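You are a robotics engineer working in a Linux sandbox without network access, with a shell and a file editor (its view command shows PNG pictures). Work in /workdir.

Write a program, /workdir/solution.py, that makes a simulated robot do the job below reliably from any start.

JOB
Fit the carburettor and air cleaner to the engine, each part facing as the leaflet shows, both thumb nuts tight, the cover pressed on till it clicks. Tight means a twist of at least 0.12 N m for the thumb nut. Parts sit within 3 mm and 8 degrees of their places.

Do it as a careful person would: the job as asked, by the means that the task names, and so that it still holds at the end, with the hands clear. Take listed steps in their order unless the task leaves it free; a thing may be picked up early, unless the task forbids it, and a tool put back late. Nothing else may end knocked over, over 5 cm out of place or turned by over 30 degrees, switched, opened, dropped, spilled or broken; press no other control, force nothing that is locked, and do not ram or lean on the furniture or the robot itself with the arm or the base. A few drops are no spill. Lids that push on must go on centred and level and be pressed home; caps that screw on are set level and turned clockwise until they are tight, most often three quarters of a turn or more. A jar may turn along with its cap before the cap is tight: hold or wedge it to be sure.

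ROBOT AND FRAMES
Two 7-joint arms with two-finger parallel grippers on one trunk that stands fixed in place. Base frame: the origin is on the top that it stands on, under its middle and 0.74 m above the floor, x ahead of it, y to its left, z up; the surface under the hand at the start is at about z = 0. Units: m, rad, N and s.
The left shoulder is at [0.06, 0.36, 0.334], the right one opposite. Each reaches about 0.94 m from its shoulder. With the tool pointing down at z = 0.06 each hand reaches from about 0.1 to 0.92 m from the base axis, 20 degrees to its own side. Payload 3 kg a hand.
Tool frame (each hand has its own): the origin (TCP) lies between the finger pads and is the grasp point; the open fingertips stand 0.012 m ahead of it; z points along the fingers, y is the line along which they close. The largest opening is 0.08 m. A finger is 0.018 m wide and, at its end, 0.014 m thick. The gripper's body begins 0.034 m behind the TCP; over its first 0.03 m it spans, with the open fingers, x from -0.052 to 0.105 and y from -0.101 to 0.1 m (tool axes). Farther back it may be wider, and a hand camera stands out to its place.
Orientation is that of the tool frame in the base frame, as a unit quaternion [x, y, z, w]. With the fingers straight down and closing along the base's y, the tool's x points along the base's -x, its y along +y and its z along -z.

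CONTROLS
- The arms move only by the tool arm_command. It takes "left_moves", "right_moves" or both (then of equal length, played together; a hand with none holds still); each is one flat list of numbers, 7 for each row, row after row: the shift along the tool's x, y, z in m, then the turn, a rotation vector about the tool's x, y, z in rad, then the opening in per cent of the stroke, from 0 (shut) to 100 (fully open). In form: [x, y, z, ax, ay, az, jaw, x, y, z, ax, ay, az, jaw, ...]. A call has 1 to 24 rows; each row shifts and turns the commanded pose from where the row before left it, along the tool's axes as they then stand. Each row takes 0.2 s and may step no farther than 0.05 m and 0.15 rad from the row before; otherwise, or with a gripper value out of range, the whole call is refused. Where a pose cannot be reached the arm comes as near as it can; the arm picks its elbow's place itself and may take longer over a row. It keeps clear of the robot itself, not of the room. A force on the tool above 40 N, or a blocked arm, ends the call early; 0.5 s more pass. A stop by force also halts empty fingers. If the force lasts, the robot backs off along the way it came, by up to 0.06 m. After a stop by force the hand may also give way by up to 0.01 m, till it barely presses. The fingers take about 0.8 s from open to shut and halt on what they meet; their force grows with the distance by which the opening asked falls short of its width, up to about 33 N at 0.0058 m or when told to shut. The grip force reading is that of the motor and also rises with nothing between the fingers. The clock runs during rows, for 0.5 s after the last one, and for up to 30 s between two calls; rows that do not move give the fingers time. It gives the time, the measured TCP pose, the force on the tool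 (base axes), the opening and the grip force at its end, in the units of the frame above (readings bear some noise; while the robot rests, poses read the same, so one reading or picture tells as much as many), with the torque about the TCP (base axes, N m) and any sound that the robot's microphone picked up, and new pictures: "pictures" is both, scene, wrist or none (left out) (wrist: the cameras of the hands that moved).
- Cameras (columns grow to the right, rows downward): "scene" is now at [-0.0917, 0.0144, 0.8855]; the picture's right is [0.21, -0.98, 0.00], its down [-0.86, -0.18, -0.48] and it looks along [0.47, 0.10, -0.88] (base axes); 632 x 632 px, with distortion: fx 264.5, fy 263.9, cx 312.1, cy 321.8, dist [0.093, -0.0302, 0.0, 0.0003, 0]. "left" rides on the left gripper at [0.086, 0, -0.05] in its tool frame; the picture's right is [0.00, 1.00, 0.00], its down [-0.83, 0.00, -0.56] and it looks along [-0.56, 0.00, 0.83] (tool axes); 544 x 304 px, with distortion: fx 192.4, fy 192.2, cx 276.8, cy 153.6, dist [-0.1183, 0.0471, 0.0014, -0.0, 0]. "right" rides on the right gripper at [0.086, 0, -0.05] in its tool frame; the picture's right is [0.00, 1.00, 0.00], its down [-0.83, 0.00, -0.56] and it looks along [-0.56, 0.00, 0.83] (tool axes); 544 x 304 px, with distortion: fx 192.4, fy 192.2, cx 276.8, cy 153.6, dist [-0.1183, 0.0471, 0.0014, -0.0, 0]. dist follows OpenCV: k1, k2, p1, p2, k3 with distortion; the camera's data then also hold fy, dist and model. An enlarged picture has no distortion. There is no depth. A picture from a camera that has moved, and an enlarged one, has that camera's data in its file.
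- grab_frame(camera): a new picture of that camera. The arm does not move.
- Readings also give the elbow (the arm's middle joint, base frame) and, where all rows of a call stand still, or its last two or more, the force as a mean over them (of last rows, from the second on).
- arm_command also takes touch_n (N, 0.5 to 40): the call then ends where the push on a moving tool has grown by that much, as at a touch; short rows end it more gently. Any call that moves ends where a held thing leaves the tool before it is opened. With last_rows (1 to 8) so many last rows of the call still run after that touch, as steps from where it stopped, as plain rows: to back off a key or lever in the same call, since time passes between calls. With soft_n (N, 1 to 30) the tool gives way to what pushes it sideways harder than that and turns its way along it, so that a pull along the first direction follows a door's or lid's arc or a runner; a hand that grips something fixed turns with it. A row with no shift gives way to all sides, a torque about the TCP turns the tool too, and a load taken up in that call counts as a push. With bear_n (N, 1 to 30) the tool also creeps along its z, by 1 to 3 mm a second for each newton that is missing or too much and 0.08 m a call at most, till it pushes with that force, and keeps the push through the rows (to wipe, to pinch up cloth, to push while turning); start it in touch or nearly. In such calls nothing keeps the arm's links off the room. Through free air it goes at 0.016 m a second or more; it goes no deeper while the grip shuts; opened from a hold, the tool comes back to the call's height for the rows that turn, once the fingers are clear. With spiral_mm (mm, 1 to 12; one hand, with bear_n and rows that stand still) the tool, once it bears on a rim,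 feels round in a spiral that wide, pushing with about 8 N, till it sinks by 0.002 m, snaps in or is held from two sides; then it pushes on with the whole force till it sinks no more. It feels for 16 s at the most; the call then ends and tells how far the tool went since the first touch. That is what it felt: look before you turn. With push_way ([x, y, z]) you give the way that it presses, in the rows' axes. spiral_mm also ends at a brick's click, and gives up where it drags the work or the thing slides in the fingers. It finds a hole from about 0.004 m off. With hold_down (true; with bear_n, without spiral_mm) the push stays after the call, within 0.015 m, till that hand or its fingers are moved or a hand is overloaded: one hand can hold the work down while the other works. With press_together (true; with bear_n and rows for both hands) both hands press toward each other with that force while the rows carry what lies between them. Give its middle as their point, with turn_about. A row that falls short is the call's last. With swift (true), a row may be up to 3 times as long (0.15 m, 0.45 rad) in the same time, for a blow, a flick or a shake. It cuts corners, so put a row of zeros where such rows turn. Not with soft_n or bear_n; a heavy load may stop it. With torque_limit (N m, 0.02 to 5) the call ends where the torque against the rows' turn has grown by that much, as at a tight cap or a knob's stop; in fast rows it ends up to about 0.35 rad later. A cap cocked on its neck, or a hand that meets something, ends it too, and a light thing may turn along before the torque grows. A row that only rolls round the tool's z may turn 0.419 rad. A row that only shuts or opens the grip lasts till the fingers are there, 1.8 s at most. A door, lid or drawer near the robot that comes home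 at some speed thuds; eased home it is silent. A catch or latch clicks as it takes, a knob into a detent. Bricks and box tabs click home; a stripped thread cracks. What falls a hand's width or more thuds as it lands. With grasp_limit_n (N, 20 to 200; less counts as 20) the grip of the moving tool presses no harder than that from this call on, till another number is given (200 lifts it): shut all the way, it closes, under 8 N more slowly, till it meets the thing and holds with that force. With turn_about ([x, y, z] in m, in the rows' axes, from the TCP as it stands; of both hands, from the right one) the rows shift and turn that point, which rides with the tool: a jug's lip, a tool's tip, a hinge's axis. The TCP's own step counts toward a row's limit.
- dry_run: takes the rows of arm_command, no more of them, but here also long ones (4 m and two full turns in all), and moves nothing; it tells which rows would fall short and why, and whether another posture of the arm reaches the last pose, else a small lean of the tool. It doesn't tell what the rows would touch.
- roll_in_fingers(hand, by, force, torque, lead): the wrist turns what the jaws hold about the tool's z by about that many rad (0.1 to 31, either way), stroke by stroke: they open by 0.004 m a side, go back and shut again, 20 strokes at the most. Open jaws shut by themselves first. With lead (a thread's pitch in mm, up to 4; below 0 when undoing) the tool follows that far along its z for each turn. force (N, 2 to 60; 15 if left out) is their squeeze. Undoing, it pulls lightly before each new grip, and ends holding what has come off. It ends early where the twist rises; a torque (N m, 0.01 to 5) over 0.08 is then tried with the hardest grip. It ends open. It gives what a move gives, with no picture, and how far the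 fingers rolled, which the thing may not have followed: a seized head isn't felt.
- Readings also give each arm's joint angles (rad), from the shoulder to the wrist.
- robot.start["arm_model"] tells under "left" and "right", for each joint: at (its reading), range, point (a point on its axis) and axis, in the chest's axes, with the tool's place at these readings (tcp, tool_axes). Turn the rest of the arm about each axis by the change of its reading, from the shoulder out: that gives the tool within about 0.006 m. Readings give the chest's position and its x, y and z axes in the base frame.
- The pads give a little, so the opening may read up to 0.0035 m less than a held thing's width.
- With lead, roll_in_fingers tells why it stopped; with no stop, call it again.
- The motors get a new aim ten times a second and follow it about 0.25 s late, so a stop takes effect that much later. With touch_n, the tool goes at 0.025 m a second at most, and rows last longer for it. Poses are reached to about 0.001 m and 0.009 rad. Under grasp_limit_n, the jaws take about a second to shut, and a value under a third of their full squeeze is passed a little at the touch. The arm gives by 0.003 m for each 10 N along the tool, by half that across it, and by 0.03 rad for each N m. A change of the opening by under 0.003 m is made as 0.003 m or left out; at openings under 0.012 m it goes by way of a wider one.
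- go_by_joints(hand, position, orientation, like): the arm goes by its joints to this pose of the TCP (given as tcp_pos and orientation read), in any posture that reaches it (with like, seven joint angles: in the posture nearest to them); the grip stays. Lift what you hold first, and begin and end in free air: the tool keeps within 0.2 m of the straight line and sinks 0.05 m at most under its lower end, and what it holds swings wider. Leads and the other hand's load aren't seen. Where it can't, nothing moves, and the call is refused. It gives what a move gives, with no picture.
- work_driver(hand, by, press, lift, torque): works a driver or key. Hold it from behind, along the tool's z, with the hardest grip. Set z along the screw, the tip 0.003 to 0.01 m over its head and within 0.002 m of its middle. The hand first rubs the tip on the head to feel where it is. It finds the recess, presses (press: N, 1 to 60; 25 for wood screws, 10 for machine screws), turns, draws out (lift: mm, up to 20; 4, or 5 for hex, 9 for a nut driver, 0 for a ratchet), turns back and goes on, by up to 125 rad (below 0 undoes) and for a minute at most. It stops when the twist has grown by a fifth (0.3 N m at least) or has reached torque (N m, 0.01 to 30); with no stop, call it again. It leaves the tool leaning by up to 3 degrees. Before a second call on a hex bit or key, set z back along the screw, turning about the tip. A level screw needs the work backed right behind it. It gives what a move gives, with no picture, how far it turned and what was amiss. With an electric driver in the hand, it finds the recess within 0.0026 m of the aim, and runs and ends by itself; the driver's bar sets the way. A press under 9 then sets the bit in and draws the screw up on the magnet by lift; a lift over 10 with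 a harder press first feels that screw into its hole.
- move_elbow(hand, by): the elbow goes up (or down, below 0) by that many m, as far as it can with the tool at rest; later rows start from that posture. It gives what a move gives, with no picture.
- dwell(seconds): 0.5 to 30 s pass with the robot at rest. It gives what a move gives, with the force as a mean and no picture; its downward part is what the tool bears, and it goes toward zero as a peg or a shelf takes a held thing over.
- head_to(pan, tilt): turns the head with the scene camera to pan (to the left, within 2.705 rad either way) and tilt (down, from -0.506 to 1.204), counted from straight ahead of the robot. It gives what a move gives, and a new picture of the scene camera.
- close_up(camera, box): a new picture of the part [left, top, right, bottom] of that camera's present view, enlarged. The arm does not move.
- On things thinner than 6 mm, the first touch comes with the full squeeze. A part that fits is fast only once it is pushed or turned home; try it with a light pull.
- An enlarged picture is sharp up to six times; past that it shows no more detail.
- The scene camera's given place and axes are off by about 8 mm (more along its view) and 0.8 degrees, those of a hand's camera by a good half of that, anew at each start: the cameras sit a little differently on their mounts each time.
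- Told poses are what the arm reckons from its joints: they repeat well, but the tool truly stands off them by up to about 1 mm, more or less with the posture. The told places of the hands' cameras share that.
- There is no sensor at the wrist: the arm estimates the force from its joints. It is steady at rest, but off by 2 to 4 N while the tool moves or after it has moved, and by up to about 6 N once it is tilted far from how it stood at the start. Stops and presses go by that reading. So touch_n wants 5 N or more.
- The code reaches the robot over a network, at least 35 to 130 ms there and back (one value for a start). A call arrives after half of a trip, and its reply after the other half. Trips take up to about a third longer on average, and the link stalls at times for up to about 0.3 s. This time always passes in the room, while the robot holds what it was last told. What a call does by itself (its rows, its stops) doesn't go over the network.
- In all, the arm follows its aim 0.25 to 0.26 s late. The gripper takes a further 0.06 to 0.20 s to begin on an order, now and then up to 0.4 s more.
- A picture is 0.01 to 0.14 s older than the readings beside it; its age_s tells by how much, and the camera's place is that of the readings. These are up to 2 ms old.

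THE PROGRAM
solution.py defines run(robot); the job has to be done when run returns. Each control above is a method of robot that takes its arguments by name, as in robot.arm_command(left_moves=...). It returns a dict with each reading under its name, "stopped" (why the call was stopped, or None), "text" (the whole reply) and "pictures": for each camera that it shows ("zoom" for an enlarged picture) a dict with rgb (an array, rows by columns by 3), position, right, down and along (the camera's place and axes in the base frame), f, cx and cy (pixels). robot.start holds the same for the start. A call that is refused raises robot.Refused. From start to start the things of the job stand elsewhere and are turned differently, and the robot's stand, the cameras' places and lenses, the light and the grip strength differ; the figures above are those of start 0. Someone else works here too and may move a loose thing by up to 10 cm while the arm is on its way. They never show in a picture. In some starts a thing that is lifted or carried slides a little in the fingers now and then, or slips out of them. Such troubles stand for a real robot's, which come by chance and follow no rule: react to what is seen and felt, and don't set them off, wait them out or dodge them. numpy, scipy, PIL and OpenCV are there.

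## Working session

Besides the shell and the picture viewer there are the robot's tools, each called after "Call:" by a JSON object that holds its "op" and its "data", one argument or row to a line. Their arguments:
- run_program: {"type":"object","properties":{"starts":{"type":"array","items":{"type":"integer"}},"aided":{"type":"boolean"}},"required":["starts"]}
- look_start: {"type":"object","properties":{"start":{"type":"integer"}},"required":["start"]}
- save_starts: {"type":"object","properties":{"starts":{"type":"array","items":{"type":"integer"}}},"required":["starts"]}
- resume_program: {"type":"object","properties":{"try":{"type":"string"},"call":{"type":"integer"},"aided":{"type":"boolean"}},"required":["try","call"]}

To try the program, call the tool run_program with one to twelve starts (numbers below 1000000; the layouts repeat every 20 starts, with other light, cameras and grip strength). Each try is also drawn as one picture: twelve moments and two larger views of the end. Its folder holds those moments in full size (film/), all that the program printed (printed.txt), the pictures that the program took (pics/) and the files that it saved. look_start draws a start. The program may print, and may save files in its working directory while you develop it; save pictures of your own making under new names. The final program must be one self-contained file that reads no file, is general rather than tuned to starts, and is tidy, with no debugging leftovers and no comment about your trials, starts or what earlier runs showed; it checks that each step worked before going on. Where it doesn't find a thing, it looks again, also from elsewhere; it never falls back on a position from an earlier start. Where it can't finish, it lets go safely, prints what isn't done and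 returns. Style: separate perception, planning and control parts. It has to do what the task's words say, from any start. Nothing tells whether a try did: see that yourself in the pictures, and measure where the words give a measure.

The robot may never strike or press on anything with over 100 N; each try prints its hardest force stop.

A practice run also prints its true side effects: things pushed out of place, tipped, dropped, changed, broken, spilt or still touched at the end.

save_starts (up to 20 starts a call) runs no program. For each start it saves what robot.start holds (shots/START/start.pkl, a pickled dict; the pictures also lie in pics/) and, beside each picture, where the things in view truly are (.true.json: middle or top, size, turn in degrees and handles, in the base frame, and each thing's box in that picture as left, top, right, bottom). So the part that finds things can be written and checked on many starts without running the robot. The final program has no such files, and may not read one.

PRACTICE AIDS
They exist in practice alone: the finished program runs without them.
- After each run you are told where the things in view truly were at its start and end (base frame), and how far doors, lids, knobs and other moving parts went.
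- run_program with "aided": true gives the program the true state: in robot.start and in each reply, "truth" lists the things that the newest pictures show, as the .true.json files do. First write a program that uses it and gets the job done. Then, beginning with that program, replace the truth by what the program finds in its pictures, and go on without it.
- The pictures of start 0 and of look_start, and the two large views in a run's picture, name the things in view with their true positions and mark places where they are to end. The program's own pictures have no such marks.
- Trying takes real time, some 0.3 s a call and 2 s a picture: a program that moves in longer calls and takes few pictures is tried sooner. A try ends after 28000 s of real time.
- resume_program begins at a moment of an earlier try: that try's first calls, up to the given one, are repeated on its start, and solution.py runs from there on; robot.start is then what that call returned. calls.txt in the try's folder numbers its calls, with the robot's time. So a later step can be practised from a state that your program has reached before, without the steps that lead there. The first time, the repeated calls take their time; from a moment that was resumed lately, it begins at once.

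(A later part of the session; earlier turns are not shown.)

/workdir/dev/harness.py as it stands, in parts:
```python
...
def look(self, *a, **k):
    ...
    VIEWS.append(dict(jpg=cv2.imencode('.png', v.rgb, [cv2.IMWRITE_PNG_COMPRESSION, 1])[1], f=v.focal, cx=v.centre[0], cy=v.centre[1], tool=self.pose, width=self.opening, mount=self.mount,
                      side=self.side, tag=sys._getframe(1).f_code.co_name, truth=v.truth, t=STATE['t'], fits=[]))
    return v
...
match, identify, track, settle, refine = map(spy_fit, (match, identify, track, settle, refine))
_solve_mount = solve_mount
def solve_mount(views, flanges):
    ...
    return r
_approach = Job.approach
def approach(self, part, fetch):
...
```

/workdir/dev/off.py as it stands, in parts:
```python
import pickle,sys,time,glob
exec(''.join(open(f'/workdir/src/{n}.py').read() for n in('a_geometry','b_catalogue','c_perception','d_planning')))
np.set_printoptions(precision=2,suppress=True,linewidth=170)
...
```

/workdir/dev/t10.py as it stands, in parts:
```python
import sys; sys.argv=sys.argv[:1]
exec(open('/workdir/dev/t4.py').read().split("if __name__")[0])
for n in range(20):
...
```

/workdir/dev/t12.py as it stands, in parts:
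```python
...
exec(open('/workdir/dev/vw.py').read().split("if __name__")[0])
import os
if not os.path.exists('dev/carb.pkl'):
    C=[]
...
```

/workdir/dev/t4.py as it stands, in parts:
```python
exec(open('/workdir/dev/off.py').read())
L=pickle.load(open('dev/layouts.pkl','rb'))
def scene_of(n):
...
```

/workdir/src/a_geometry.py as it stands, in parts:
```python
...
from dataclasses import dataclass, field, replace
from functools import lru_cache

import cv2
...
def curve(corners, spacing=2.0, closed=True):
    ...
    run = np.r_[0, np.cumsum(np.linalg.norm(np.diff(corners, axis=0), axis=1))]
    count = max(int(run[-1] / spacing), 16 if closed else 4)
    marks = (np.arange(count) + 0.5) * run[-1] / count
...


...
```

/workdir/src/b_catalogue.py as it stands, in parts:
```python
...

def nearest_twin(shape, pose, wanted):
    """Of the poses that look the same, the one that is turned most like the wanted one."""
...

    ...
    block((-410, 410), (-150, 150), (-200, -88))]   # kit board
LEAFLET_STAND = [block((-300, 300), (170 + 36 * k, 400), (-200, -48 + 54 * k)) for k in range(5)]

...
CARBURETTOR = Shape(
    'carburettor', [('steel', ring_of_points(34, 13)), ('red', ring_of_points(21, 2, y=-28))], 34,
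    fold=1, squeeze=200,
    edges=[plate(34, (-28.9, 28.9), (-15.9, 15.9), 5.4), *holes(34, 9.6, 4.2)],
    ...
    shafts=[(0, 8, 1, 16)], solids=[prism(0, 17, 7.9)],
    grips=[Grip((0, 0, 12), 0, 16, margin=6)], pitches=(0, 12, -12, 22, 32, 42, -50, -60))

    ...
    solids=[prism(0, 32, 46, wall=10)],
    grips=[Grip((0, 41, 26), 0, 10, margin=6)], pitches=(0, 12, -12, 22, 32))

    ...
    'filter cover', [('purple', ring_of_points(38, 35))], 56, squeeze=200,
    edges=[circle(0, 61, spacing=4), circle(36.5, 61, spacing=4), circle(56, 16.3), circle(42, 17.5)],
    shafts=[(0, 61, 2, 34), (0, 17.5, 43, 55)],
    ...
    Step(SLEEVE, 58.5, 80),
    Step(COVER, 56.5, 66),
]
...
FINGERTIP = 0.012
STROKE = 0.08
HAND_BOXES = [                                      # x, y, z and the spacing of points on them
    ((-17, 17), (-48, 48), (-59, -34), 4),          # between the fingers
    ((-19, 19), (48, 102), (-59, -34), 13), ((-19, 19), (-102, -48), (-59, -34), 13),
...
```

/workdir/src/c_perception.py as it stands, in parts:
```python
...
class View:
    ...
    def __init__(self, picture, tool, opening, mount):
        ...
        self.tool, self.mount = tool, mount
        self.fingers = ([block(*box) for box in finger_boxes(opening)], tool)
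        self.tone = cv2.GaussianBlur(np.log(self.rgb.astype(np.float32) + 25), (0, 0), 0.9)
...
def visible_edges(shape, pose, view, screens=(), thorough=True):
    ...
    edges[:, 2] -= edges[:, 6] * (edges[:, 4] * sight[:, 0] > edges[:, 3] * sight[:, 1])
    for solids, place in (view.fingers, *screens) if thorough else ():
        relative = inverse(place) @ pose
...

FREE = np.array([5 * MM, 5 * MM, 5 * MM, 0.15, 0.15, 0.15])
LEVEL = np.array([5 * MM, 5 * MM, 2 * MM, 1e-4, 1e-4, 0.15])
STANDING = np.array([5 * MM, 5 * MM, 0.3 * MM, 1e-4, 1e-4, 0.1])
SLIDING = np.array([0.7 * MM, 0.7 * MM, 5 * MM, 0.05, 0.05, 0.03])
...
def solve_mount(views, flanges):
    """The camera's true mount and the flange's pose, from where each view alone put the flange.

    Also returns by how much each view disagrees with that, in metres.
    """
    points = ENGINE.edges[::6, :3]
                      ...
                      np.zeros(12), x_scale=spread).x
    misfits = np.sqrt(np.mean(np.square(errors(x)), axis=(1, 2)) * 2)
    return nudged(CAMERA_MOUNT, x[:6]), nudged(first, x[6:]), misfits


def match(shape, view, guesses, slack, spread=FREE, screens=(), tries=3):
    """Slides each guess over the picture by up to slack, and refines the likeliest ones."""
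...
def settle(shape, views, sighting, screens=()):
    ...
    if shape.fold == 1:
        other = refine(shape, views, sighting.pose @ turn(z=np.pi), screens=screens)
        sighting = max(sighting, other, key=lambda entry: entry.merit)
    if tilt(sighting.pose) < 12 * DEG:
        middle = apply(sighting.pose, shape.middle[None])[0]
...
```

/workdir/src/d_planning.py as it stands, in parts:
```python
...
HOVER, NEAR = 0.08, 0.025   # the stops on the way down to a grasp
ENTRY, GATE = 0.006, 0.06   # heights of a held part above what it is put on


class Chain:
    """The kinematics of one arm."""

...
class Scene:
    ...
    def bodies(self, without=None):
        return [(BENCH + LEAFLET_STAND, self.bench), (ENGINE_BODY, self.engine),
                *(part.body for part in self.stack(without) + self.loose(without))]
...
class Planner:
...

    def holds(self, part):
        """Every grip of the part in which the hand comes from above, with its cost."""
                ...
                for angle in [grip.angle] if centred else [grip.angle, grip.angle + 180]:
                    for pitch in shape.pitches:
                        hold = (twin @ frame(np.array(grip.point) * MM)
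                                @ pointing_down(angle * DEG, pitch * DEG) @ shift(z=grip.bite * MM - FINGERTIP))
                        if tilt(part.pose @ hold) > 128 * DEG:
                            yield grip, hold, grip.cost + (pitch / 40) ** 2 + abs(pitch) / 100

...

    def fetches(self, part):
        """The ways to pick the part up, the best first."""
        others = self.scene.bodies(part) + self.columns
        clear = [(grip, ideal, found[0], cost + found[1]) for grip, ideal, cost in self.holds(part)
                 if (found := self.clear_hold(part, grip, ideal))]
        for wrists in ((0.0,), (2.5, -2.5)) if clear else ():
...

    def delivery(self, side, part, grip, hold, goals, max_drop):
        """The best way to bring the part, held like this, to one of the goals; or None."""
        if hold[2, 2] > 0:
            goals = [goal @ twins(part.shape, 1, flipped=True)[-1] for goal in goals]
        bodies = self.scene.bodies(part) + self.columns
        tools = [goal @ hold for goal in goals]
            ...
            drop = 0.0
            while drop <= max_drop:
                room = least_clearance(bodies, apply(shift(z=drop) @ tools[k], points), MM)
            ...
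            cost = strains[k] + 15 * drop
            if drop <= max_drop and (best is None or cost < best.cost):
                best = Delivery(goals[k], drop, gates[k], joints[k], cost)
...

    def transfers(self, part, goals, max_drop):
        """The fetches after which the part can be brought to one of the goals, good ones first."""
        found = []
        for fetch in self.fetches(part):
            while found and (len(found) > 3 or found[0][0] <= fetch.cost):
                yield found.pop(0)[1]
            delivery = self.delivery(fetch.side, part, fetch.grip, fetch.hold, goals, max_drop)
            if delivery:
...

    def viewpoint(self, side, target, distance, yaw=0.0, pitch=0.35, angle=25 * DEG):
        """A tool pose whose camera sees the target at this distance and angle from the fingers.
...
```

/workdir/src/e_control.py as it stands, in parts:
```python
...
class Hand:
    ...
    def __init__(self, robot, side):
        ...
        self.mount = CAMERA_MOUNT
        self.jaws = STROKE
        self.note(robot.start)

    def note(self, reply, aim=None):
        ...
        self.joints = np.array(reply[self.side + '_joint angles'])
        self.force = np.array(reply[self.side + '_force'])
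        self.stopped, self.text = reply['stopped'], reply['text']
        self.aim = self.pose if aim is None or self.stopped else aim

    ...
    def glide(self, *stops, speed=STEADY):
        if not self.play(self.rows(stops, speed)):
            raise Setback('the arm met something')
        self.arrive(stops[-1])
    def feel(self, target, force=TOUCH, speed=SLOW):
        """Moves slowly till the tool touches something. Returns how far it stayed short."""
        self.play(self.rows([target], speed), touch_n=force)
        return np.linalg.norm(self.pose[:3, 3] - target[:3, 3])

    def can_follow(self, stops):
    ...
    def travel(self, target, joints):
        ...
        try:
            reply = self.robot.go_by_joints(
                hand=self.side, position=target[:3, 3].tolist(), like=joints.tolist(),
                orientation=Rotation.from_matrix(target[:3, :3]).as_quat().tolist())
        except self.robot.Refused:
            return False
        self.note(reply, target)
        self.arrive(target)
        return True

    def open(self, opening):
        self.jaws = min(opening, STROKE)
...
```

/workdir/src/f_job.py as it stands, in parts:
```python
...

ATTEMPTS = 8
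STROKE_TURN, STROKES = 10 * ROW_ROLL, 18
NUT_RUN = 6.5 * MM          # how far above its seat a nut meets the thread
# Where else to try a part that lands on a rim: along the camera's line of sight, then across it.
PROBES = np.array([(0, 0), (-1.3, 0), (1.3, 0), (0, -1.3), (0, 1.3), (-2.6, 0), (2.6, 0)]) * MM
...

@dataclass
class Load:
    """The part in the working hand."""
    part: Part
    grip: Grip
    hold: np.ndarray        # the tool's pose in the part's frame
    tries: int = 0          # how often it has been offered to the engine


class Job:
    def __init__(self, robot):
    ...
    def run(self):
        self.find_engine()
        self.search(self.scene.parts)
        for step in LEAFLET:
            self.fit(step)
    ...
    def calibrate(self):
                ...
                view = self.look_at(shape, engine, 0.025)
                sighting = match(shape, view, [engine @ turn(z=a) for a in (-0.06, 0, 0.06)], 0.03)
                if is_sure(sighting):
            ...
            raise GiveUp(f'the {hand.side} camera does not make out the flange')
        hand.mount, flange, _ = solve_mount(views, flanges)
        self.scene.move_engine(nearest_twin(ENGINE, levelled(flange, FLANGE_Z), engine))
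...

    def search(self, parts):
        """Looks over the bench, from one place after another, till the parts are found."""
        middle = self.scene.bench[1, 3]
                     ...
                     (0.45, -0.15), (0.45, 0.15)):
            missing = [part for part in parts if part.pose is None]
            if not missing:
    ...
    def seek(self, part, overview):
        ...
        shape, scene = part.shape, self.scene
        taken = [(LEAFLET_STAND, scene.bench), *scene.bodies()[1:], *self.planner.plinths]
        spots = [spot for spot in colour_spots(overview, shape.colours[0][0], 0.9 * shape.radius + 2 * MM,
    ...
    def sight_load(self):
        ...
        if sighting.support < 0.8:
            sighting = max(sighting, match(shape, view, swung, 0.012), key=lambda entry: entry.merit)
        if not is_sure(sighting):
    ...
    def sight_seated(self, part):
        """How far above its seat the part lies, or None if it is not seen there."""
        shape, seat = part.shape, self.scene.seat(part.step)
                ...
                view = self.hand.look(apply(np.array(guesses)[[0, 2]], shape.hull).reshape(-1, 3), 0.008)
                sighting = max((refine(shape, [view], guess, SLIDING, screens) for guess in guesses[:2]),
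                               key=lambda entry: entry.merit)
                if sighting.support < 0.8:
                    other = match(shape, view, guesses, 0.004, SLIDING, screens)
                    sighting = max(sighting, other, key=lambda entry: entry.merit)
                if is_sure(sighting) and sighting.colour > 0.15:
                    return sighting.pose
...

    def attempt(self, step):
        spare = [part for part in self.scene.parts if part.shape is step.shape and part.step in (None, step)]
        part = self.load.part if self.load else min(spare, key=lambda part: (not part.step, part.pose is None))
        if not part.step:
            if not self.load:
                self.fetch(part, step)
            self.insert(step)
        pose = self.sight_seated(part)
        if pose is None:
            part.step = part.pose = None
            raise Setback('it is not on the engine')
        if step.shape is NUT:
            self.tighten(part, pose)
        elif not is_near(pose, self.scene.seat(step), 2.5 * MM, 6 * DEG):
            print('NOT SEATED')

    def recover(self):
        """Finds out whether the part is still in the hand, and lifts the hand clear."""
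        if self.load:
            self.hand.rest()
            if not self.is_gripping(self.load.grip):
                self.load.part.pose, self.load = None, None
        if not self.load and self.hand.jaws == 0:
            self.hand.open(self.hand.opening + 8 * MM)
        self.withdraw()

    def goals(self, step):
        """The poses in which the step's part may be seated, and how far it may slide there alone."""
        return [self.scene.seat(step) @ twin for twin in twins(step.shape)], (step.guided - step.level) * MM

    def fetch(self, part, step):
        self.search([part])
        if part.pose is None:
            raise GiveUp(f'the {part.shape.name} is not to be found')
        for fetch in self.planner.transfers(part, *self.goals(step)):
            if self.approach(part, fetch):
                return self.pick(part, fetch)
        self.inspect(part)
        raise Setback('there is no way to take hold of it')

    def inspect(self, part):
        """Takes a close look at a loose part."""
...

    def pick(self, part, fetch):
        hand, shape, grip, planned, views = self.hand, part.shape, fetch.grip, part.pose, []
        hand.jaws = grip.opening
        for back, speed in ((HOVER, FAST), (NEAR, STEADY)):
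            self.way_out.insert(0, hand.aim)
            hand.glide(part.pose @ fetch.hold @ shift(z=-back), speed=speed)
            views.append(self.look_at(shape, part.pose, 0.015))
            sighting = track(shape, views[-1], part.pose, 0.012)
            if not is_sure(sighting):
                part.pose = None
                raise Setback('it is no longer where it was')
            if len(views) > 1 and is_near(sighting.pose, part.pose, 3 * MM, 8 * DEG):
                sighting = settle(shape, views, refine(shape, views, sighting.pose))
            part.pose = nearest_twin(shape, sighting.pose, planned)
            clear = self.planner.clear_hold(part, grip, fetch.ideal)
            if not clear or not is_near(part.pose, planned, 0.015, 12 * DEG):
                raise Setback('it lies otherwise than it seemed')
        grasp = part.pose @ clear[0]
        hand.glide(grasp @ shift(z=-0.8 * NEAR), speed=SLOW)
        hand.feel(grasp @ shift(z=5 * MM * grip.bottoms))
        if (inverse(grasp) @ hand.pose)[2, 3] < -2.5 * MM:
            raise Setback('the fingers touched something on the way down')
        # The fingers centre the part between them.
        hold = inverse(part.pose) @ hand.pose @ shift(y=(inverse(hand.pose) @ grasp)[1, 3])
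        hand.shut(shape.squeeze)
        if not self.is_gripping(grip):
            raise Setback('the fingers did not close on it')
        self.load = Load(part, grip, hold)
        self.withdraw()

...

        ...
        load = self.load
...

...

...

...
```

```bash
cd /workdir; rm -rf src_v2; cp -r src src_v2; python3 - <<'E'
import re
def sub(f,a,b,n=1):
    p=f'/workdir/src/{f}.py'; s=open(p).read(); assert s.count(a)>=1,(f,a); assert n!=1 or s.count(a)==1,(f,a,s.count(a)); open(p,'w').write(s.replace(a,b))
# geometry
sub('a_geometry',"from functools import lru_cache\n","from functools import lru_cache, partial\nfrom typing import Callable\n")
sub('a_geometry',"count = max(int(run[-1] / spacing), 16 if closed else 4)","count = max(int(run[-1] / spacing) // 2 * 2, 16 if closed else 4)")
# catalogue
sub('b_catalogue',"LEAFLET_STAND = [block((-300, 300), (170 + 36 * k, 400), (-200, -48 + 54 * k)) for k in range(5)]",
"LECTERN = [block((-295, 265), (-3, 200), (-50, 330))]       # it carries the leaflet\nLECTERN_PLACE = shift(0, 0.163, -FLANGE_Z) @ turn(x=-36 * DEG)")
sub('b_catalogue',"""    'carburettor', [('steel', ring_of_points(34, 13)), ('red', ring_of_points(21, 2, y=-28))], 34,
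    fold=1, squeeze=200,""","""    'carburettor', [('steel', ring_of_points(34, 13)), ('red', ring_of_points(21, 2, y=-28)),
                    ('brass', np.linspace((-14, 19, 28.5), (14, 19, 28.5), 9) * MM)],
    34, fold=1, squeeze=200,""")
sub('b_catalogue',"edges=[circle(0, 61, spacing=4), circle(36.5, 61, spacing=4), circle(56, 16.3), circle(42, 17.5)],","edges=[circle(0, 61, spacing=4), circle(36.3, 60.3, spacing=4), circle(56.5, 15.9)],")
sub('b_catalogue',"Step(COVER, 56.5, 66)","Step(COVER, 58.5, 68)")
sub('b_catalogue',"pitches=(0, 12, -12, 22, 32, 42, -50, -60))","pitches=(0, 12, -12, 22, 32))")
sub('b_catalogue',"""def nearest_twin(shape""","""def right_way_up(shape, hold):
    \"\"\"The motion that turns a two-sided part over if the hand holds it from below.\"\"\"
    return twins(shape, 1, flipped=True)[-1] if shape.two_sided and hold[2, 2] > 0 else np.eye(4)


def nearest_twin(shape""")
sub('b_catalogue',"def right_way_up(shape, hold):\n    \"\"\"The motion that turns a two-sided part over if the hand holds it from below.\"\"\"\n    return twins(shape, 1, flipped=True)[-1] if","def right_way_up(shape, hold):\n    \"\"\"The motion that turns a two-sided part over if the hand holds it from below.\"\"\"\n    return shift(z=shape.height) @ UPSIDE_DOWN if")
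# perception
sub('c_perception',"self.fingers = ([block(*box) for box in finger_boxes(opening)], tool)","self.gripper = ([block(*box) for box in (*finger_boxes(opening), HOUSING)], tool)")
sub('c_perception',"(view.fingers, *screens)","(view.gripper, *screens)")
sub('b_catalogue',"STROKE = 0.08\n","STROKE = 0.08\nHOUSING = ((-19, 19), (-102, 102), (-59, -34))      # the part of the gripper that the camera sees\n")
sub('c_perception',"STANDING = np","UPRIGHT = np.array([8 * MM, 8 * MM, 8 * MM, 0.012, 0.012, 0.1])\nPINNED = np.array([0.5 * MM, 0.5 * MM, 0.5 * MM, 0.004, 0.004, 0.004])\nSTANDING = np")
sub('c_perception',"""def match(shape""","""def find_mount(shape, views, flanges):
    \"\"\"Solves for the mount, each time after fitting the views afresh from the last result.\"\"\"
    for _ in range(2):
        mount, flange = solve_mount(views, flanges)
        for view in views:
            view.mount = mount
        flanges = [refine(shape, [view], flange, PINNED).pose for view in views]
    return solve_mount(views, flanges)


def match(shape""")
sub('c_perception',"""    \"\"\"The camera's true mount and the flange's pose, from where each view alone put the flange.

    Also returns by how much each view disagrees with that, in metres.
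    \"\"\"""","""    \"\"\"The camera's true mount and the flange's pose, from where each view alone put the flange.\"\"\"""")
sub('c_perception',"""    misfits = np.sqrt(np.mean(np.square(errors(x)), axis=(1, 2)) * 2)
    return nudged(CAMERA_MOUNT, x[:6]), nudged(first, x[6:]), misfits""","""    return nudged(CAMERA_MOUNT, x[:6]), nudged(first, x[6:])""")
sub('c_perception',"""        other = refine(shape, views, sighting.pose @ turn(z=np.pi), screens=screens)
        sighting = max(sighting, other, key=lambda entry: entry.merit)
""","""        same, other = (refine(shape, views, sighting.pose @ turn(z=angle), screens=screens) for angle in (0, np.pi))
        sighting = better(same, other, 0.02)
""")
sub('c_perception',"""        sighting = max(sighting, other, key=lambda entry: entry.merit)
    return replace""","""        sighting = better(sighting, other, 0.02)
    return replace""")
sub('c_perception',"""

FREE = np""","""

def better(first, second, margin=0.0):
    return second if second.merit > first.merit + margin else first


FREE = np""")
# planning
sub('d_planning',"return [(BENCH + LEAFLET_STAND, self.bench), (ENGINE_BODY, self.engine),","return [(BENCH, self.bench), (LECTERN, self.bench @ LECTERN_PLACE), (ENGINE_BODY, self.engine),")
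sub('d_planning',"ENTRY, GATE = 0.006, 0.06   # heights of a held part above what it is put on\n","""ENTRY, GATE = 0.006, 0.06   # heights of a held part above what it is put on
# Turns in which a part may be laid down: upright, leaning so little that it falls upright, on its side.
LAYINGS = ((0,), (22, -22), (90, -90, 112, -112))
SIDEWAYS = tuple(sign * pitch for pitch in (48, 62, 76, 90, 135, 158) for sign in (1, -1))
""")
sub('d_planning',"""@dataclass
class Fetch:""","""@dataclass
class Errand:
    \"\"\"Somewhere to bring a part.\"\"\"
    goals: Callable         # gives the poses of the part that will do for a hold
    drop: float             # how far above a goal the hand may let go
    pitches: tuple          # of the hand on the part, degrees


@dataclass
class Fetch:""")
sub('d_planning',"""    def holds(self, part):""","""    def to_engine(self, step):
        goals = [self.scene.seat(step) @ twin for twin in twins(step.shape)]
        return Errand(lambda hold: goals, (step.guided - step.level) * MM, step.shape.pitches)

    def to_board(self, part):
        \"\"\"The errands that lay a part on a free spot, the most useful first.\"\"\"
        shape, spots = part.shape, self.scene.free_spots(part)

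        def goals(angles, hold):
            turns = [turn(*hold[:3, 1] * angle * DEG) for angle in angles]
            return [spot @ shift(z=-apply(turned, shape.hull)[:, 2].min()) @ turned
                    for spot in spots for turned in turns]

        if not shape.rests:
            return [Errand(partial(goals, LAYINGS[0]), 8 * MM, shape.pitches)]
        return [Errand(partial(goals, angles), 3 * MM, shape.pitches + SIDEWAYS) for angles in LAYINGS]

    def holds(self, part, pitches):""")
sub('d_planning',"for pitch in shape.pitches:","for pitch in pitches:")
sub('d_planning',"""                        if tilt(part.pose @ hold) > 128 * DEG:
                            yield grip, hold, grip.cost + (pitch / 40) ** 2 + abs(pitch) / 100""","""                        tool = part.pose @ hold
                        lean = 180 - tilt(tool) / DEG
                        if lean < 53 and abs(tool[2, 1]) < 0.6:
                            slant = abs(pitch) if abs(pitch) < 45 else lean
                            yield grip, hold, grip.cost + (slant / 40) ** 2 + slant / 100 + abs(tool[2, 1])""")
sub('d_planning',"def fetches(self, part):","def fetches(self, part, pitches):")
sub('d_planning',"in self.holds(part)\n","in self.holds(part, pitches)\n")
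sub('d_planning',"""    def delivery(self, side, part, grip, hold, goals, max_drop):
        \"\"\"The best way to bring the part, held like this, to one of the goals; or None.\"\"\"
        if hold[2, 2] > 0:
            goals = [goal @ twins(part.shape, 1, flipped=True)[-1] for goal in goals]
""","""    def delivery(self, side, part, grip, hold, errand):
        \"\"\"The best way to run the errand with the part held like this; or None.\"\"\"
        flip = right_way_up(part.shape, hold)
        goals = [goal @ flip for goal in errand.goals(flip @ hold) if tilt(goal @ flip @ hold) > 120 * DEG]
        if not goals:
            return None
""")
sub('d_planning',"while drop <= max_drop:","while drop <= errand.drop:")
sub('d_planning',"if drop <= max_drop and","if drop <= errand.drop and")
sub('d_planning',"""    def transfers(self, part, goals, max_drop):
        \"\"\"The fetches after which the part can be brought to one of the goals, good ones first.\"\"\"
        found = []
        for fetch in self.fetches(part):""","""    def transfers(self, part, errand):
        \"\"\"The fetches after which the errand can be run, good ones first.\"\"\"
        found = []
        for fetch in self.fetches(part, errand.pitches):""")
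sub('d_planning',"fetch.hold, goals, max_drop)","fetch.hold, errand)")
sub('d_planning',"""    def viewpoint(self""","""    def push(self, side, part):
        \"\"\"The way to set the shut fingers on a seated part, with the tool's pose as its goal; or None.\"\"\"
        grip = replace(part.shape.grips[0], width=0, margin=0)
        hold = shift(y=grip.point[1] * MM) @ pointing_down() @ shift(z=-FINGERTIP)
        way = self.delivery(side, Part(part.shape), grip, hold, replace(self.to_engine(part.step), drop=0.07))
        return way and replace(way, goal=shift(z=way.drop) @ way.goal @ hold)

    def viewpoint(self""")
# control
sub('e_control',"""        self.jaws = STROKE
""","""        self.jaws = STROKE
        self.clicked = False
""")
sub('e_control',"""        self.force = np.array(reply[self.side + '_force'])
        self.stopped, self.text = reply['stopped'], reply['text']
""","""        self.stopped = reply['stopped']
        self.clicked |= any(line.startswith('heard') and ('snap' in line or 'click' in line)
                            for line in reply['text'].splitlines())
""")
sub('e_control',"raise Setback('the arm met something')","raise Setback(f'a move was stopped ({self.stopped})')")
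sub('e_control',"""        try:
            reply = self.robot.go_by_joints(
                hand=self.side, position=target[:3, 3].tolist(), like=joints.tolist(),
                orientation=Rotation.from_matrix(target[:3, :3]).as_quat().tolist())
        except self.robot.Refused:
            return False
        self.note(reply, target)
        self.arrive(target)
        return True
""","""        for like in (joints, self.joints):
            try:
                reply = self.robot.go_by_joints(
                    hand=self.side, position=target[:3, 3].tolist(), like=like.tolist(),
                    orientation=Rotation.from_matrix(target[:3, :3]).as_quat().tolist())
            except self.robot.Refused:
                continue
            self.note(reply, target)
            self.arrive(target)
            return True
        return False
""")
# job
sub('f_job',"ATTEMPTS = 8","ATTEMPTS = 10")
sub('f_job',"NUT_RUN = 6.5 * MM          # how far above its seat a nut meets the thread\n","")
sub('f_job',"        self.search(self.scene.parts)\n","")
sub('f_job',"for a in (-0.06, 0, 0.06)], 0.03)","for a in (-0.06, 0, 0.06)], 0.03, UPRIGHT)")
sub('f_job',"hand.mount, flange, _ = solve_mount(views, flanges)","hand.mount, flange = find_mount(shape, views, flanges)")
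sub('f_job',"""    def search(self, parts):
        \"\"\"Looks over the bench, from one place after another, till the parts are found.\"\"\"""","""    def search(self):
        \"\"\"Looks over the bench, from one place after another, till all parts are found.\"\"\"""")
sub('f_job',"for part in parts if part.pose is None]","for part in self.scene.parts if part.pose is None]")
sub('f_job',"taken = [(LEAFLET_STAND, scene.bench), *scene.bodies()[1:], *self.planner.plinths]","taken = scene.bodies()[1:] + self.planner.plinths")
sub('f_job',"sighting = max(sighting, match(shape, view, swung, 0.012), key=lambda entry: entry.merit)","sighting = better(sighting, match(shape, view, swung, 0.012), 0.1)")
sub('f_job',"\"\"\"How far above its seat the part lies, or None if it is not seen there.\"\"\"","\"\"\"The pose of a part on the engine, or None if it is not seen there.\"\"\"")
sub('f_job',"""                sighting = max((refine(shape, [view], guess, SLIDING, screens) for guess in guesses[:2]),
                               key=lambda entry: entry.merit)
                if sighting.support < 0.8:
                    other = match(shape, view, guesses, 0.004, SLIDING, screens)
                    sighting = max(sighting, other, key=lambda entry: entry.merit)
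""","""                sighting = better(*(refine(shape, [view], guess, SLIDING, screens) for guess in guesses[:2]), 0.03)
                if sighting.support < 0.8:
                    sighting = better(sighting, match(shape, view, guesses, 0.004, SLIDING, screens), 0.03)
""")
s=open('/workdir/src/f_job.py').read()
a=s.index("    def attempt(self, step):"); b=s.index("    def inspect(self, part):")
s=s[:a]+'''    def attempt(self, step):
        if not self.load:
            self.search()
        spare = [part for part in self.scene.parts if part.shape is step.shape and part.step in (None, step)]
        part = self.load.part if self.load else min(spare, key=lambda part: (not part.step, part.pose is None))
        if not part.step:
            if not self.load:
                self.fetch(part, step)
            self.insert(step)
        pose = self.sight_seated(part)
        if pose is None:
            part.step = part.pose = None
            raise Setback('it is not on the engine')
        if step.shape is NUT:
            self.tighten(part, pose)
        elif not is_near(pose, self.scene.seat(step), 2.5 * MM, 6 * DEG) or not self.has_caught(part):
            self.push_home(part)

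    def has_caught(self, part):
        return part.shape is not COVER or self.hand.clicked

    def recover(self):
        """Finds out whether the part is still in the hand, and lifts the hand clear."""
        if self.load:
            self.hand.rest()
            if not self.is_gripping(self.load.grip):
                self.load.part.pose, self.load = None, None
        if not self.load and self.hand.jaws == 0:
            self.hand.open(self.hand.opening + 8 * MM)
        self.withdraw()

    def fetch(self, part, step):
        """Picks the part up for the engine. Where it lies too awkwardly for that, lays it out afresh."""
        if part.pose is None:
            raise GiveUp(f'the {part.shape.name} is not to be found')
        if self.take(part, self.planner.to_engine(step)):
            return
        taken = any(self.take(part, errand) for errand in self.planner.to_board(part))
        if taken:
            self.set_down()
        self.inspect(part)
        raise Setback('it had to be laid out afresh' if taken else 'there is no way to take hold of it')

    def take(self, part, errand):
        """Picks the part up in a way that suits the errand. Returns whether there is one."""
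        for fetch in self.planner.transfers(part, errand):
            if self.approach(part, fetch):
                self.pick(part, fetch)
                return True
        return False

'''+s[b:]
a=s.index("    def pick(self, part, fetch):"); b=s.index("    def is_gripping")
s=s[:a]+'''    def pick(self, part, fetch):
        hand, shape, grip, planned, views = self.hand, part.shape, fetch.grip, part.pose, []
        hand.jaws, hand.clicked = grip.opening, False
        for back, move in ((HOVER, partial(hand.glide, speed=FAST)), (NEAR, partial(self.descend, force=NUDGE))):
            self.way_out.insert(0, hand.aim)
            move(part.pose @ fetch.hold @ shift(z=-back))
            views.append(self.look_at(shape, part.pose, 0.015))
            sighting = track(shape, views[-1], part.pose, 0.012)
            if not is_sure(sighting):
                part.pose = None
                raise Setback('it is no longer where it was')
            if len(views) > 1 and is_near(sighting.pose, part.pose, 3 * MM, 8 * DEG):
                sighting = settle(shape, views, refine(shape, views, sighting.pose))
            part.pose = nearest_twin(shape, sighting.pose, planned)
            clear = self.planner.clear_hold(part, grip, fetch.ideal)
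            if not clear or not is_near(part.pose, planned, 0.015, 12 * DEG):
                raise Setback('it lies otherwise than it seemed')
        grasp = part.pose @ clear[0]
        hand.glide(grasp @ shift(z=-0.8 * NEAR), speed=SLOW)
        self.descend(grasp, beyond=5 * MM * grip.bottoms)
        # The fingers centre the part between them.
        hold = inverse(part.pose) @ hand.pose @ shift(y=(inverse(hand.pose) @ grasp)[1, 3])
        hand.shut(shape.squeeze)
        if not self.is_gripping(grip):
            raise Setback('the fingers did not close on it')
        self.load = Load(part, grip, hold)
        self.withdraw()

    def descend(self, target, force=TOUCH, beyond=0.0):
        """Feels the empty hand down to the target. A touch on the way puts the loose parts in doubt."""
        self.hand.feel(target @ shift(z=beyond), force)
        if (inverse(target) @ self.hand.pose)[2, 3] < -2.5 * MM:
            for part in self.scene.loose():
                part.pose = None
            raise Setback('the fingers touched something on the way down')

'''+s[b:]
a=s.index("    def deliver(self"); b=s.index("    def lower(self")
s=s[:a]+'''    def deliver(self, errand):
        """Takes the load to the top of the way down to its goal. Returns that way, or None."""
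        hand, load = self.hand, self.load
        delivery = self.planner.delivery(hand.side, load.part, load.grip, load.hold, errand)
        if delivery and hand.travel(delivery.gate, delivery.joints) and hand.can_follow(
                [shift(z=delivery.drop) @ delivery.goal @ load.hold]):
            return delivery
        return None

    def set_down(self):
        """Puts the load on a free spot of the board."""
        hand, load = self.hand, self.load
        self.withdraw()
        delivery = next(filter(None, map(self.deliver, self.planner.to_board(load.part))), None)
        if not delivery:
            raise GiveUp(f'there is no room to put the {load.part.shape.name} down')
        tool = shift(z=delivery.drop) @ delivery.goal @ load.hold
        self.way_out = [tool @ shift(z=-HOVER), delivery.gate]
        hand.glide(shift(z=HOVER) @ tool, shift(z=NEAR) @ tool)
        hand.feel(shift(z=-3 * MM) @ tool)
        hand.open(load.grip.release)
        load.part.pose, self.load = delivery.goal, None
        self.withdraw()

    def insert(self, step):
        hand, scene, load = self.hand, self.scene, self.load
        part = load.part
        delivery = load.tries < 2 and self.deliver(self.planner.to_engine(step))
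        if not delivery:
            self.set_down()
            raise Setback('it needs a fresh grip')
        self.sight_load()
        self.sight_engine()
        goal = nearest_twin(part.shape, scene.seat(step), delivery.goal)
        entry = shift(z=scene.top() + ENTRY - goal[2, 3]) @ goal
        self.way_out = [shift(z=rise) @ entry @ load.hold for rise in (0.03, GATE)]
        hand.glide(self.way_out[0], shift(z=0.004) @ entry @ load.hold)
        load.tries += 1
        if not self.lower(step, goal, entry[2, 3], delivery.drop):
            raise Setback('it does not find its place')
        if part.shape is COVER:
            hand.feel(shift(z=-0.025) @ hand.aim, PRESS, CREEP)
        hand.open(load.grip.release)
        self.load, part.step, part.pose = None, step, scene.seat(step)
        self.withdraw()

'''+s[b:]
a=s.index("    def press_cover(self"); b=s.index("    def tighten(self")
s=s[:a]+'''    def push_home(self, part):
        """Pushes a part on the engine down with the shut fingers, and feels whether it is seated."""
        hand, way = self.hand, self.planner.push(self.hand.side, part)
        if not way or not hand.travel(way.gate, way.joints):
            raise Setback('it is out of reach for a push')
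        hand.open(0.0)
        above = shift(z=way.gate[2, 3] - way.goal[2, 3]) @ way.goal
        self.way_out = [above]
        hand.glide(above)
        hand.feel(shift(z=-0.02) @ way.goal, PRESS if part.shape is COVER else NUDGE)
        if hand.pose[2, 3] > way.goal[2, 3] + 1 * MM or not self.has_caught(part):
            raise Setback('it will not go home')
        self.withdraw()

'''+s[b:]
s=s.replace("""        if hand.feel(tool) > 3 * MM:
            raise Setback('the fingers touched something on the way down')
""","""        self.descend(tool)
""")
s=s.replace("except (GiveUp, Setback) as why:\n        job.stand_down()","except (GiveUp, Setback, robot.Refused) as why:\n        job.stand_down()")
open('/workdir/src/f_job.py','w').write(s)
sub('e_control',"""        \"\"\"Moves slowly till the tool touches something. Returns how far it stayed short.\"\"\"
        self.play(self.rows([target], speed), touch_n=force)
        return np.linalg.norm(self.pose[:3, 3] - target[:3, 3])
""","""        \"\"\"Moves slowly toward the target till the tool touches something.\"\"\"
        self.play(self.rows([target], speed), touch_n=force)
""")
# harness
p='/workdir/dev/harness.py'; s=open(p).read()
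a=s.index("_solve_mount = solve_mount"); b=s.index("_approach = Job.approach")
s=s[:a]+'''_find_mount = find_mount
def find_mount(shape, views, flanges):
    DEPTH[0] += 1
    r = _find_mount(shape, views, flanges); sup = [refine(shape, [v], r[1], PINNED / 100).support for v in views]
    DEPTH[0] -= 1
    log('MOUNT', step_between(CAMERA_MOUNT, r[0]) * 1000, 'flange', r[1][:3, 3] * 1000, 'yaw %.2f' % (heading(r[1]) / DEG), 'support%', np.array(sup) * 100)
    return r
'''+s[b:]
s=s.replace("tag=sys._getframe(1).f_code.co_name,","tag=sys._getframe(2 if sys._getframe(1).f_code.co_name == 'look_at' else 1).f_code.co_name,")
open(p,'w').write(s)
p='/workdir/dev/t4.py'; s=open(p).read()
a=s.index("        r=next(")
s=s[:a]+'''        for kind,errand in enumerate([pl.to_engine(step)]+pl.to_board(part)):
            f=next(pl.transfers(part,errand),None)
            if f:
                d=pl.delivery(f.side,part,f.grip,f.hold,errand); g=part.pose@f.hold
                print('  %-17s %.1fs kind %d %-5s ang %3d relpitch %3.0f tilt %2.0f cost %.2f+%.2f drop %2.0f back %3.0f'%(step.shape.name,time.time()-t0,kind,f.side,f.grip.angle,180-tilt(f.hold)/DEG,180-tilt(g)/DEG,f.cost,d.cost,d.drop*1000,np.linalg.norm((d.gate-d.goal@f.hold)[:2,3])*1000),f.joints.round(1),d.goal[:3,3]*1000 if kind else '')
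                break
        else: print('  %-17s %.1fs NONE'%(step.shape.name,time.time()-t0))
        part.pose=seat; part.step=step
        if os.environ.get('PUSH') and step.shape is not NUT:
            w=pl.push('left',part); print('       push',w and ((w.goal[:3,3]-sc.engine[:3,3])*1000-(0,0,12),w.drop*1000-step.shape.height*1000))
'''
s=s.replace("L=pickle","import os\nL=pickle")
open(p,'w').write(s)
E
PUSH=1 python3 dev/t4.py 0; python3 dev/t4.py 9 10 18 | grep -E "carb|layout|NONE"
```

```text
layout 0
  gasket            0.2s kind 0 right ang   0 relpitch   0 tilt  0 cost 1.91+0.08 drop  5 back   5 [ 1.2  0.6 -0.1  1.2  0.   1.3 -0.4] 
       push (array([0. , 0. , 2.5]), np.float64(0.9999999999999991))
  insulator block   0.4s kind 0 left  ang  90 relpitch  52 tilt 26 cost 3.08+0.05 drop  0 back  59 [ 1.5  0.7 -2.1  2.4  0.5  1.6 -0.7] 
       push (array([ 0. ,  0. , 18.5]), np.float64(1.0))
  baffle plate      0.3s kind 0 left  ang  90 relpitch  12 tilt 12 cost 1.35+0.33 drop 13 back  38 [-0.6 -0.5  0.1  2.7 -0.1  1.2 -0.5] 
       push (array([ 0.,  0., 20.]), np.float64(0.9999999999999991))
  gasket            0.3s kind 0 left  ang   0 relpitch  22 tilt 22 cost 1.58+0.55 drop 31 back  43 [-0.2 -0.6  0.   2.8  0.4  1.1  1.2] 
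       push (array([ 0. ,  0. , 21.5]), np.float64(0.9999999999999991))
  carburettor       0.2s kind 0 left  ang  90 relpitch   0 tilt  0 cost 0.31+0.25 drop  0 back   0 [-0.1 -0.4 -0.   2.6 -0.   1.  -2.1] 
       push (array([ 0. ,  0. , 55.5]), np.float64(1.0000000000000142))
  filter base       0.2s kind 0 right ang   0 relpitch   0 tilt  0 cost 0.97+0.00 drop  0 back 100 [ 0.7 -0.1  0.   2.3  0.   1.  -0.9] 
       push (array([ 0.,  0., 59.]), np.float64(-9.499999999999988))
  thumb nut         1.2s kind 3 right ang   0 relpitch  90 tilt  0 cost 1.86+0.03 drop  0 back   0 [ 1.3  0.  -0.1  2.1  0.   1.   1.2] [295.   410.    23.48]
  thumb nut         0.4s kind 0 right ang   0 relpitch   0 tilt  0 cost 1.11+0.00 drop  0 back   0 [ 1.2 -0.4  0.   2.6  0.   1.  -1. ] 
  filter element    0.7s kind 0 right ang   0 relpitch   0 tilt  0 cost 0.34+0.00 drop  0 back  63 [ 0.2 -0.3  0.   2.4  0.   1.  -0.9] 
       push (array([41. ,  0. , 91.5]), np.float64(1.000000000000007))
  pre-filter sleeve 0.8s kind 0 right ang   0 relpitch   0 tilt  0 cost 0.86+0.17 drop 11 back  84 [ 0.9 -0.3  0.   2.5  0.   1.  -1.2] 
       push (array([50.2 ,  0.  , 91.77]), np.float64(3.2701837512410634))
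  filter cover      0.5s kind 0 left  ang   0 relpitch   0 tilt  7 cost 1.50+0.16 drop  0 back 100 [ 1.2  0.1  0.   2.1 -0.1  1.  -1.5] 
       push (array([  0.,   0., 114.]), np.float64(-0.5000000000000142))
layout 9
  carburettor       0.4s kind 0 left  ang  90 relpitch   0 tilt  0 cost 0.25+0.13 drop  0 back   0 [ 0.1 -0.3  0.   2.5  0.   1.  -1.4] 
layout 10
  carburettor       0.2s kind 0 left  ang  90 relpitch   0 tilt  0 cost 0.28+0.29 drop  0 back   0 [-0.1 -0.5 -0.   2.6 -0.   1.  -0.4] 
layout 18
  carburettor       0.2s kind 0 left  ang  90 relpitch   0 tilt  0 cost 0.35+0.13 drop  0 back   0 [ 0.3 -0.4 -0.1  2.6 -0.   1.  -1.9] 
```

```bash
cd /workdir; sed -i 's/(90, -90, 112, -112))/(90, -90), (112, -112))/' src/d_planning.py; grep -n "seek\|go_ " runs/017_start55/log.txt | awk '$2>250 && $2<345' | cut -c1-150 | head -30; cat > dev/t14.py <<'E'
import sys; args=sys.argv[1:]; sys.argv=sys.argv[:1]
exec(open('/workdir/dev/vw.py').read().split("if __name__")[0])
ims=[]
for run,y0 in(('017_start44',-.05),('017_start55',.05),('017_start41',.05)):
  V=load(run)
  for k,d in enumerate(V):
    if d['t']>230 and d['side'] in('left','right'):
        v=view(d); pts=np.array([(.29,y0+.175,.019),(.37,y0+.175,.019),(.3,y0+.365,.019)])
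        ins=v.inside(v.pixels(pts),15)
        if ins.sum()>=2: print(run,k,d['tag'],ins,[round(v.pixel_size(p)*1000,2) for p in pts])
E
python3 dev/t14.py
```

```text
265: 258.7 #218 r go_ 0  p [ 364.9 -189.3  420.2] F [0.2 2.1 0.1] w 9.1 g 0 q [ 0.3 -0.5  0.1  2.3  0.2  1.7  0.4] 
266: 258.7    v71 seek identify filter element sup 0.98 col 1.00 [ 472.  -311.8   23.5] tilt 0.0 yaw 0.8 ERR [ 0.   0.2 -2.5] true tilt 0 yaw -173.0
268: 262.0 #221 r go_ 0  p [ 507.7 -331.6  299.8] F [0.3 3.3 0.9] w 9.1 g 0 q [ 0.1 -0.3 -0.   2.4 -0.   1.  -1. ] 
280: 274.6 #232 r go_ 0  p [397.7 123.4 262.3] F [-0.4  1.8  0.2] w 10.4 g 20 q [ 0.8  0.2  0.1  2.  -0.   0.9 -0.9] 
296: 286.7 #244 r go_ 0  p [ 332.  -113.5  299.8] F [ 0.9  3.1 -0.3] w 18.5 g 0 q [ 0.7 -0.5  0.   2.7  0.   1.  -1.4] 
308: 298.9 #255 r go_ 0  p [444.9 119.  282.6] F [ 0.2  1.4 -0.2] w 6.5 g 36 q [ 0.9  0.2  0.   1.9 -0.   1.  -0.4] 
324: 312.7 #267 r go_ 0  p [ 299.8 -659.9  379.8] F [3.4 2.5 0.2] w 14.5 g 0 q [-0.9 -0.5  0.   2.5  0.   1.2 -0. ] 
325: 317.4 #268 l go_ 0  p [ 339.5 -368.2  299.5] F [ 0.4 -0.9  0.4] w 65.8 g 0 q [1.2 1.  0.  0.5 0.1 1.6 1.8] 
328: 322.5 #270 l go_ 0  p [299.5 660.3 379.6] F [ 0.5 -1.9  0.1] w 65.8 g 0 q [-0.9 -0.5  0.   2.5  0.   1.2 -0. ] 
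329: 327.1 #271 r go_ 0  p [ 378.5 -445.2  299.8] F [-1.7  1.6  0.2] w 14.5 g 0 q [ 1.4  0.8 -2.1  2.4  0.8  1.9 -0.1] 
337: 337.5 #279 r go_ 0  p [ 365.  -189.7  419.8] F [ 0.7  3.1 -2.2] w 51.5 g 0 q [ 0.3 -0.5  0.1  2.3  0.2  1.7  0.4] 
338: 337.5    v87 seek identify filter cover sup 0.70 col 0.87 [ 229.3 -456.6   34.9] tilt 6.2 yaw -4.7 ERR [0.3 6.4 6.9] true tilt 0 yaw 90.0
340: 340.3 #282 r go_ 0  p [ 338.3 -537.   299.7] F [ 2.4  3.2 -0.1] w 51.5 g 0 q [-0.6 -0.2 -0.   2.4  0.1  1.6 -0. ] 
017_start44 63 look_at [ True  True  True] [np.float64(1.19), np.float64(1.18), np.float64(1.57)]
017_start44 65 look_at [ True  True  True] [np.float64(1.24), np.float64(1.24), np.float64(1.62)]
017_start44 66 sight_seated [ True  True  True] [np.float64(1.76), np.float64(1.76), np.float64(2.33)]
017_start44 69 look_at [ True  True  True] [np.float64(1.19), np.float64(1.15), np.float64(1.51)]
017_start44 70 look_at [ True  True False] [np.float64(1.27), np.float64(1.23), np.float64(1.61)]
017_start44 71 look_at [ True  True  True] [np.float64(1.16), np.float64(1.13), np.float64(1.48)]
017_start44 72 sight_seated [ True  True False] [np.float64(1.3), np.float64(1.26), np.float64(1.66)]
017_start44 75 look_at [ True  True  True] [np.float64(1.37), np.float64(1.36), np.float64(1.63)]
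017_start44 77 look_at [ True  True  True] [np.float64(1.31), np.float64(1.31), np.float64(1.57)]
017_start44 78 sight_seated [ True  True False] [np.float64(1.24), np.float64(1.24), np.float64(1.48)]
017_start44 81 look_at [ True  True  True] [np.float64(1.52), np.float64(1.53), np.float64(1.54)]
017_start44 83 look_at [ True  True  True] [np.float64(1.33), np.float64(1.34), np.float64(1.35)]
017_start55 64 look_at [ True  True  True] [np.float64(1.26), np.float64(1.26), np.float64(1.68)]
017_start55 65 look_at [ True  True False] [np.float64(0.92), np.float64(0.91), np.float64(1.23)]
017_start55 66 look_at [ True  True  True] [np.float64(1.31), np.float64(1.31), np.float64(1.73)]
017_start55 67 sight_seated [ True  True  True] [np.float64(1.75), np.float64(1.75), np.float64(2.34)]
017_start55 70 overview [ True  True  True] [np.float64(2.5), np.float64(2.61), np.float64(2.52)]
017_start55 74 look_at [ True  True  True] [np.float64(1.25), np.float64(1.21), np.float64(1.6)]
017_start55 75 look_at [ True  True False] [np.float64(1.4), np.float64(1.36), np.float64(1.8)]
017_start55 76 look_at [ True  True  True] [np.float64(1.22), np.float64(1.17), np.float64(1.57)]
017_start55 77 sight_seated [ True  True  True] [np.float64(1.49), np.float64(1.44), np.float64(1.92)]
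017_start55 80 look_at [ True  True  True] [np.float64(1.26), np.float64(1.3), np.float64(1.65)]
017_start55 81 look_at [ True  True  True] [np.float64(1.44), np.float64(1.49), np.float64(1.89)]
017_start55 82 look_at [ True  True  True] [np.float64(1.26), np.float64(1.3), np.float64(1.64)]
017_start55 83 sight_seated [ True  True  True] [np.float64(1.88), np.float64(1.94), np.float64(2.47)]
017_start55 86 overview [ True  True  True] [np.float64(2.51), np.float64(2.61), np.float64(2.53)]
017_start55 90 look_at [ True  True  True] [np.float64(1.6), np.float64(1.6), np.float64(1.62)]
017_start55 92 look_at [ True  True False] [np.float64(1.4), np.float64(1.4), np.float64(1.43)]
017_start41 69 look_at [ True  True  True] [np.float64(1.17), np.float64(1.13), np.float64(1.49)]
017_start41 70 look_at [ True  True False] [np.float64(1.26), np.float64(1.22), np.float64(1.61)]
017_start41 71 look_at [ True  True  True] [np.float64(1.16), np.float64(1.12), np.float64(1.48)]
017_start41 72 sight_seated [ True  True False] [np.float64(1.26), np.float64(1.22), np.float64(1.61)]
017_start41 75 look_at [ True  True  True] [np.float64(1.19), np.float64(1.23), np.float64(1.55)]
017_start41 76 look_at [ True  True False] [np.float64(1.29), np.float64(1.33), np.float64(1.68)]
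017_start41 77 look_at [ True  True  True] [np.float64(1.21), np.float64(1.25), np.float64(1.56)]
017_start41 78 sight_seated [ True  True  True] [np.float64(1.63), np.float64(1.68), np.float64(2.12)]
017_start41 81 look_at [ True  True  True] [np.float64(1.49), np.float64(1.49), np.float64(1.52)]
017_start41 83 look_at [ True  True False] [np.float64(1.26), np.float64(1.27), np.float64(1.21)]
```

```bash
cd /workdir; cat > dev/t14.py <<'E'
import sys; args=sys.argv[1:]; sys.argv=sys.argv[:1]
exec(open('/workdir/dev/vw.py').read().split("if __name__")[0])
ims=[]
for run,y0,ks in(('017_start44',-.05,(83,81)),('017_start55',.05,(90,)),('017_start41',.05,(81,))):
  V=load(run)
  for k in ks:
    v=view(V[k]); xs=np.arange(-430,-100,.4); ys=np.arange(-160,40,.4)
    X,Y=np.meshgrid(xs,ys); P=np.dstack([.375+Y*MM,y0-X*MM,np.full(X.shape,.019)])
    im=np.ascontiguousarray(sample(v.rgb,v.pixels(P)))
    for x in range(-420,-100,20):
        u=int((x+430)/.4); cv2.line(im,(u,0),(u,8),(255,0,0)); cv2.putText(im,str(-x),(u-14,20),0,.35,(255,255,255))
    for y in range(-140,40,20):
        u=int((y+160)/.4); cv2.line(im,(0,u),(8,u),(255,0,0)); cv2.putText(im,str(y),(10,u+4),0,.35,(255,255,255))
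    for cx,cy,h,l in((-175,-85,14.3,22),(-175,-5,14.3,22),(-365,-76,14.3,32)):
        for s in(1,-1): cv2.rectangle(im,(int((cx+s*h-2.3+430)/.4),int((cy-l+160)/.4)),(int((cx+s*h+2.3+430)/.4),int((cy+l+160)/.4)),(0,255,255))
    ims.append(im)
tile(ims,2)
E
python3 dev/t14.py
```

```text
(no output)
```

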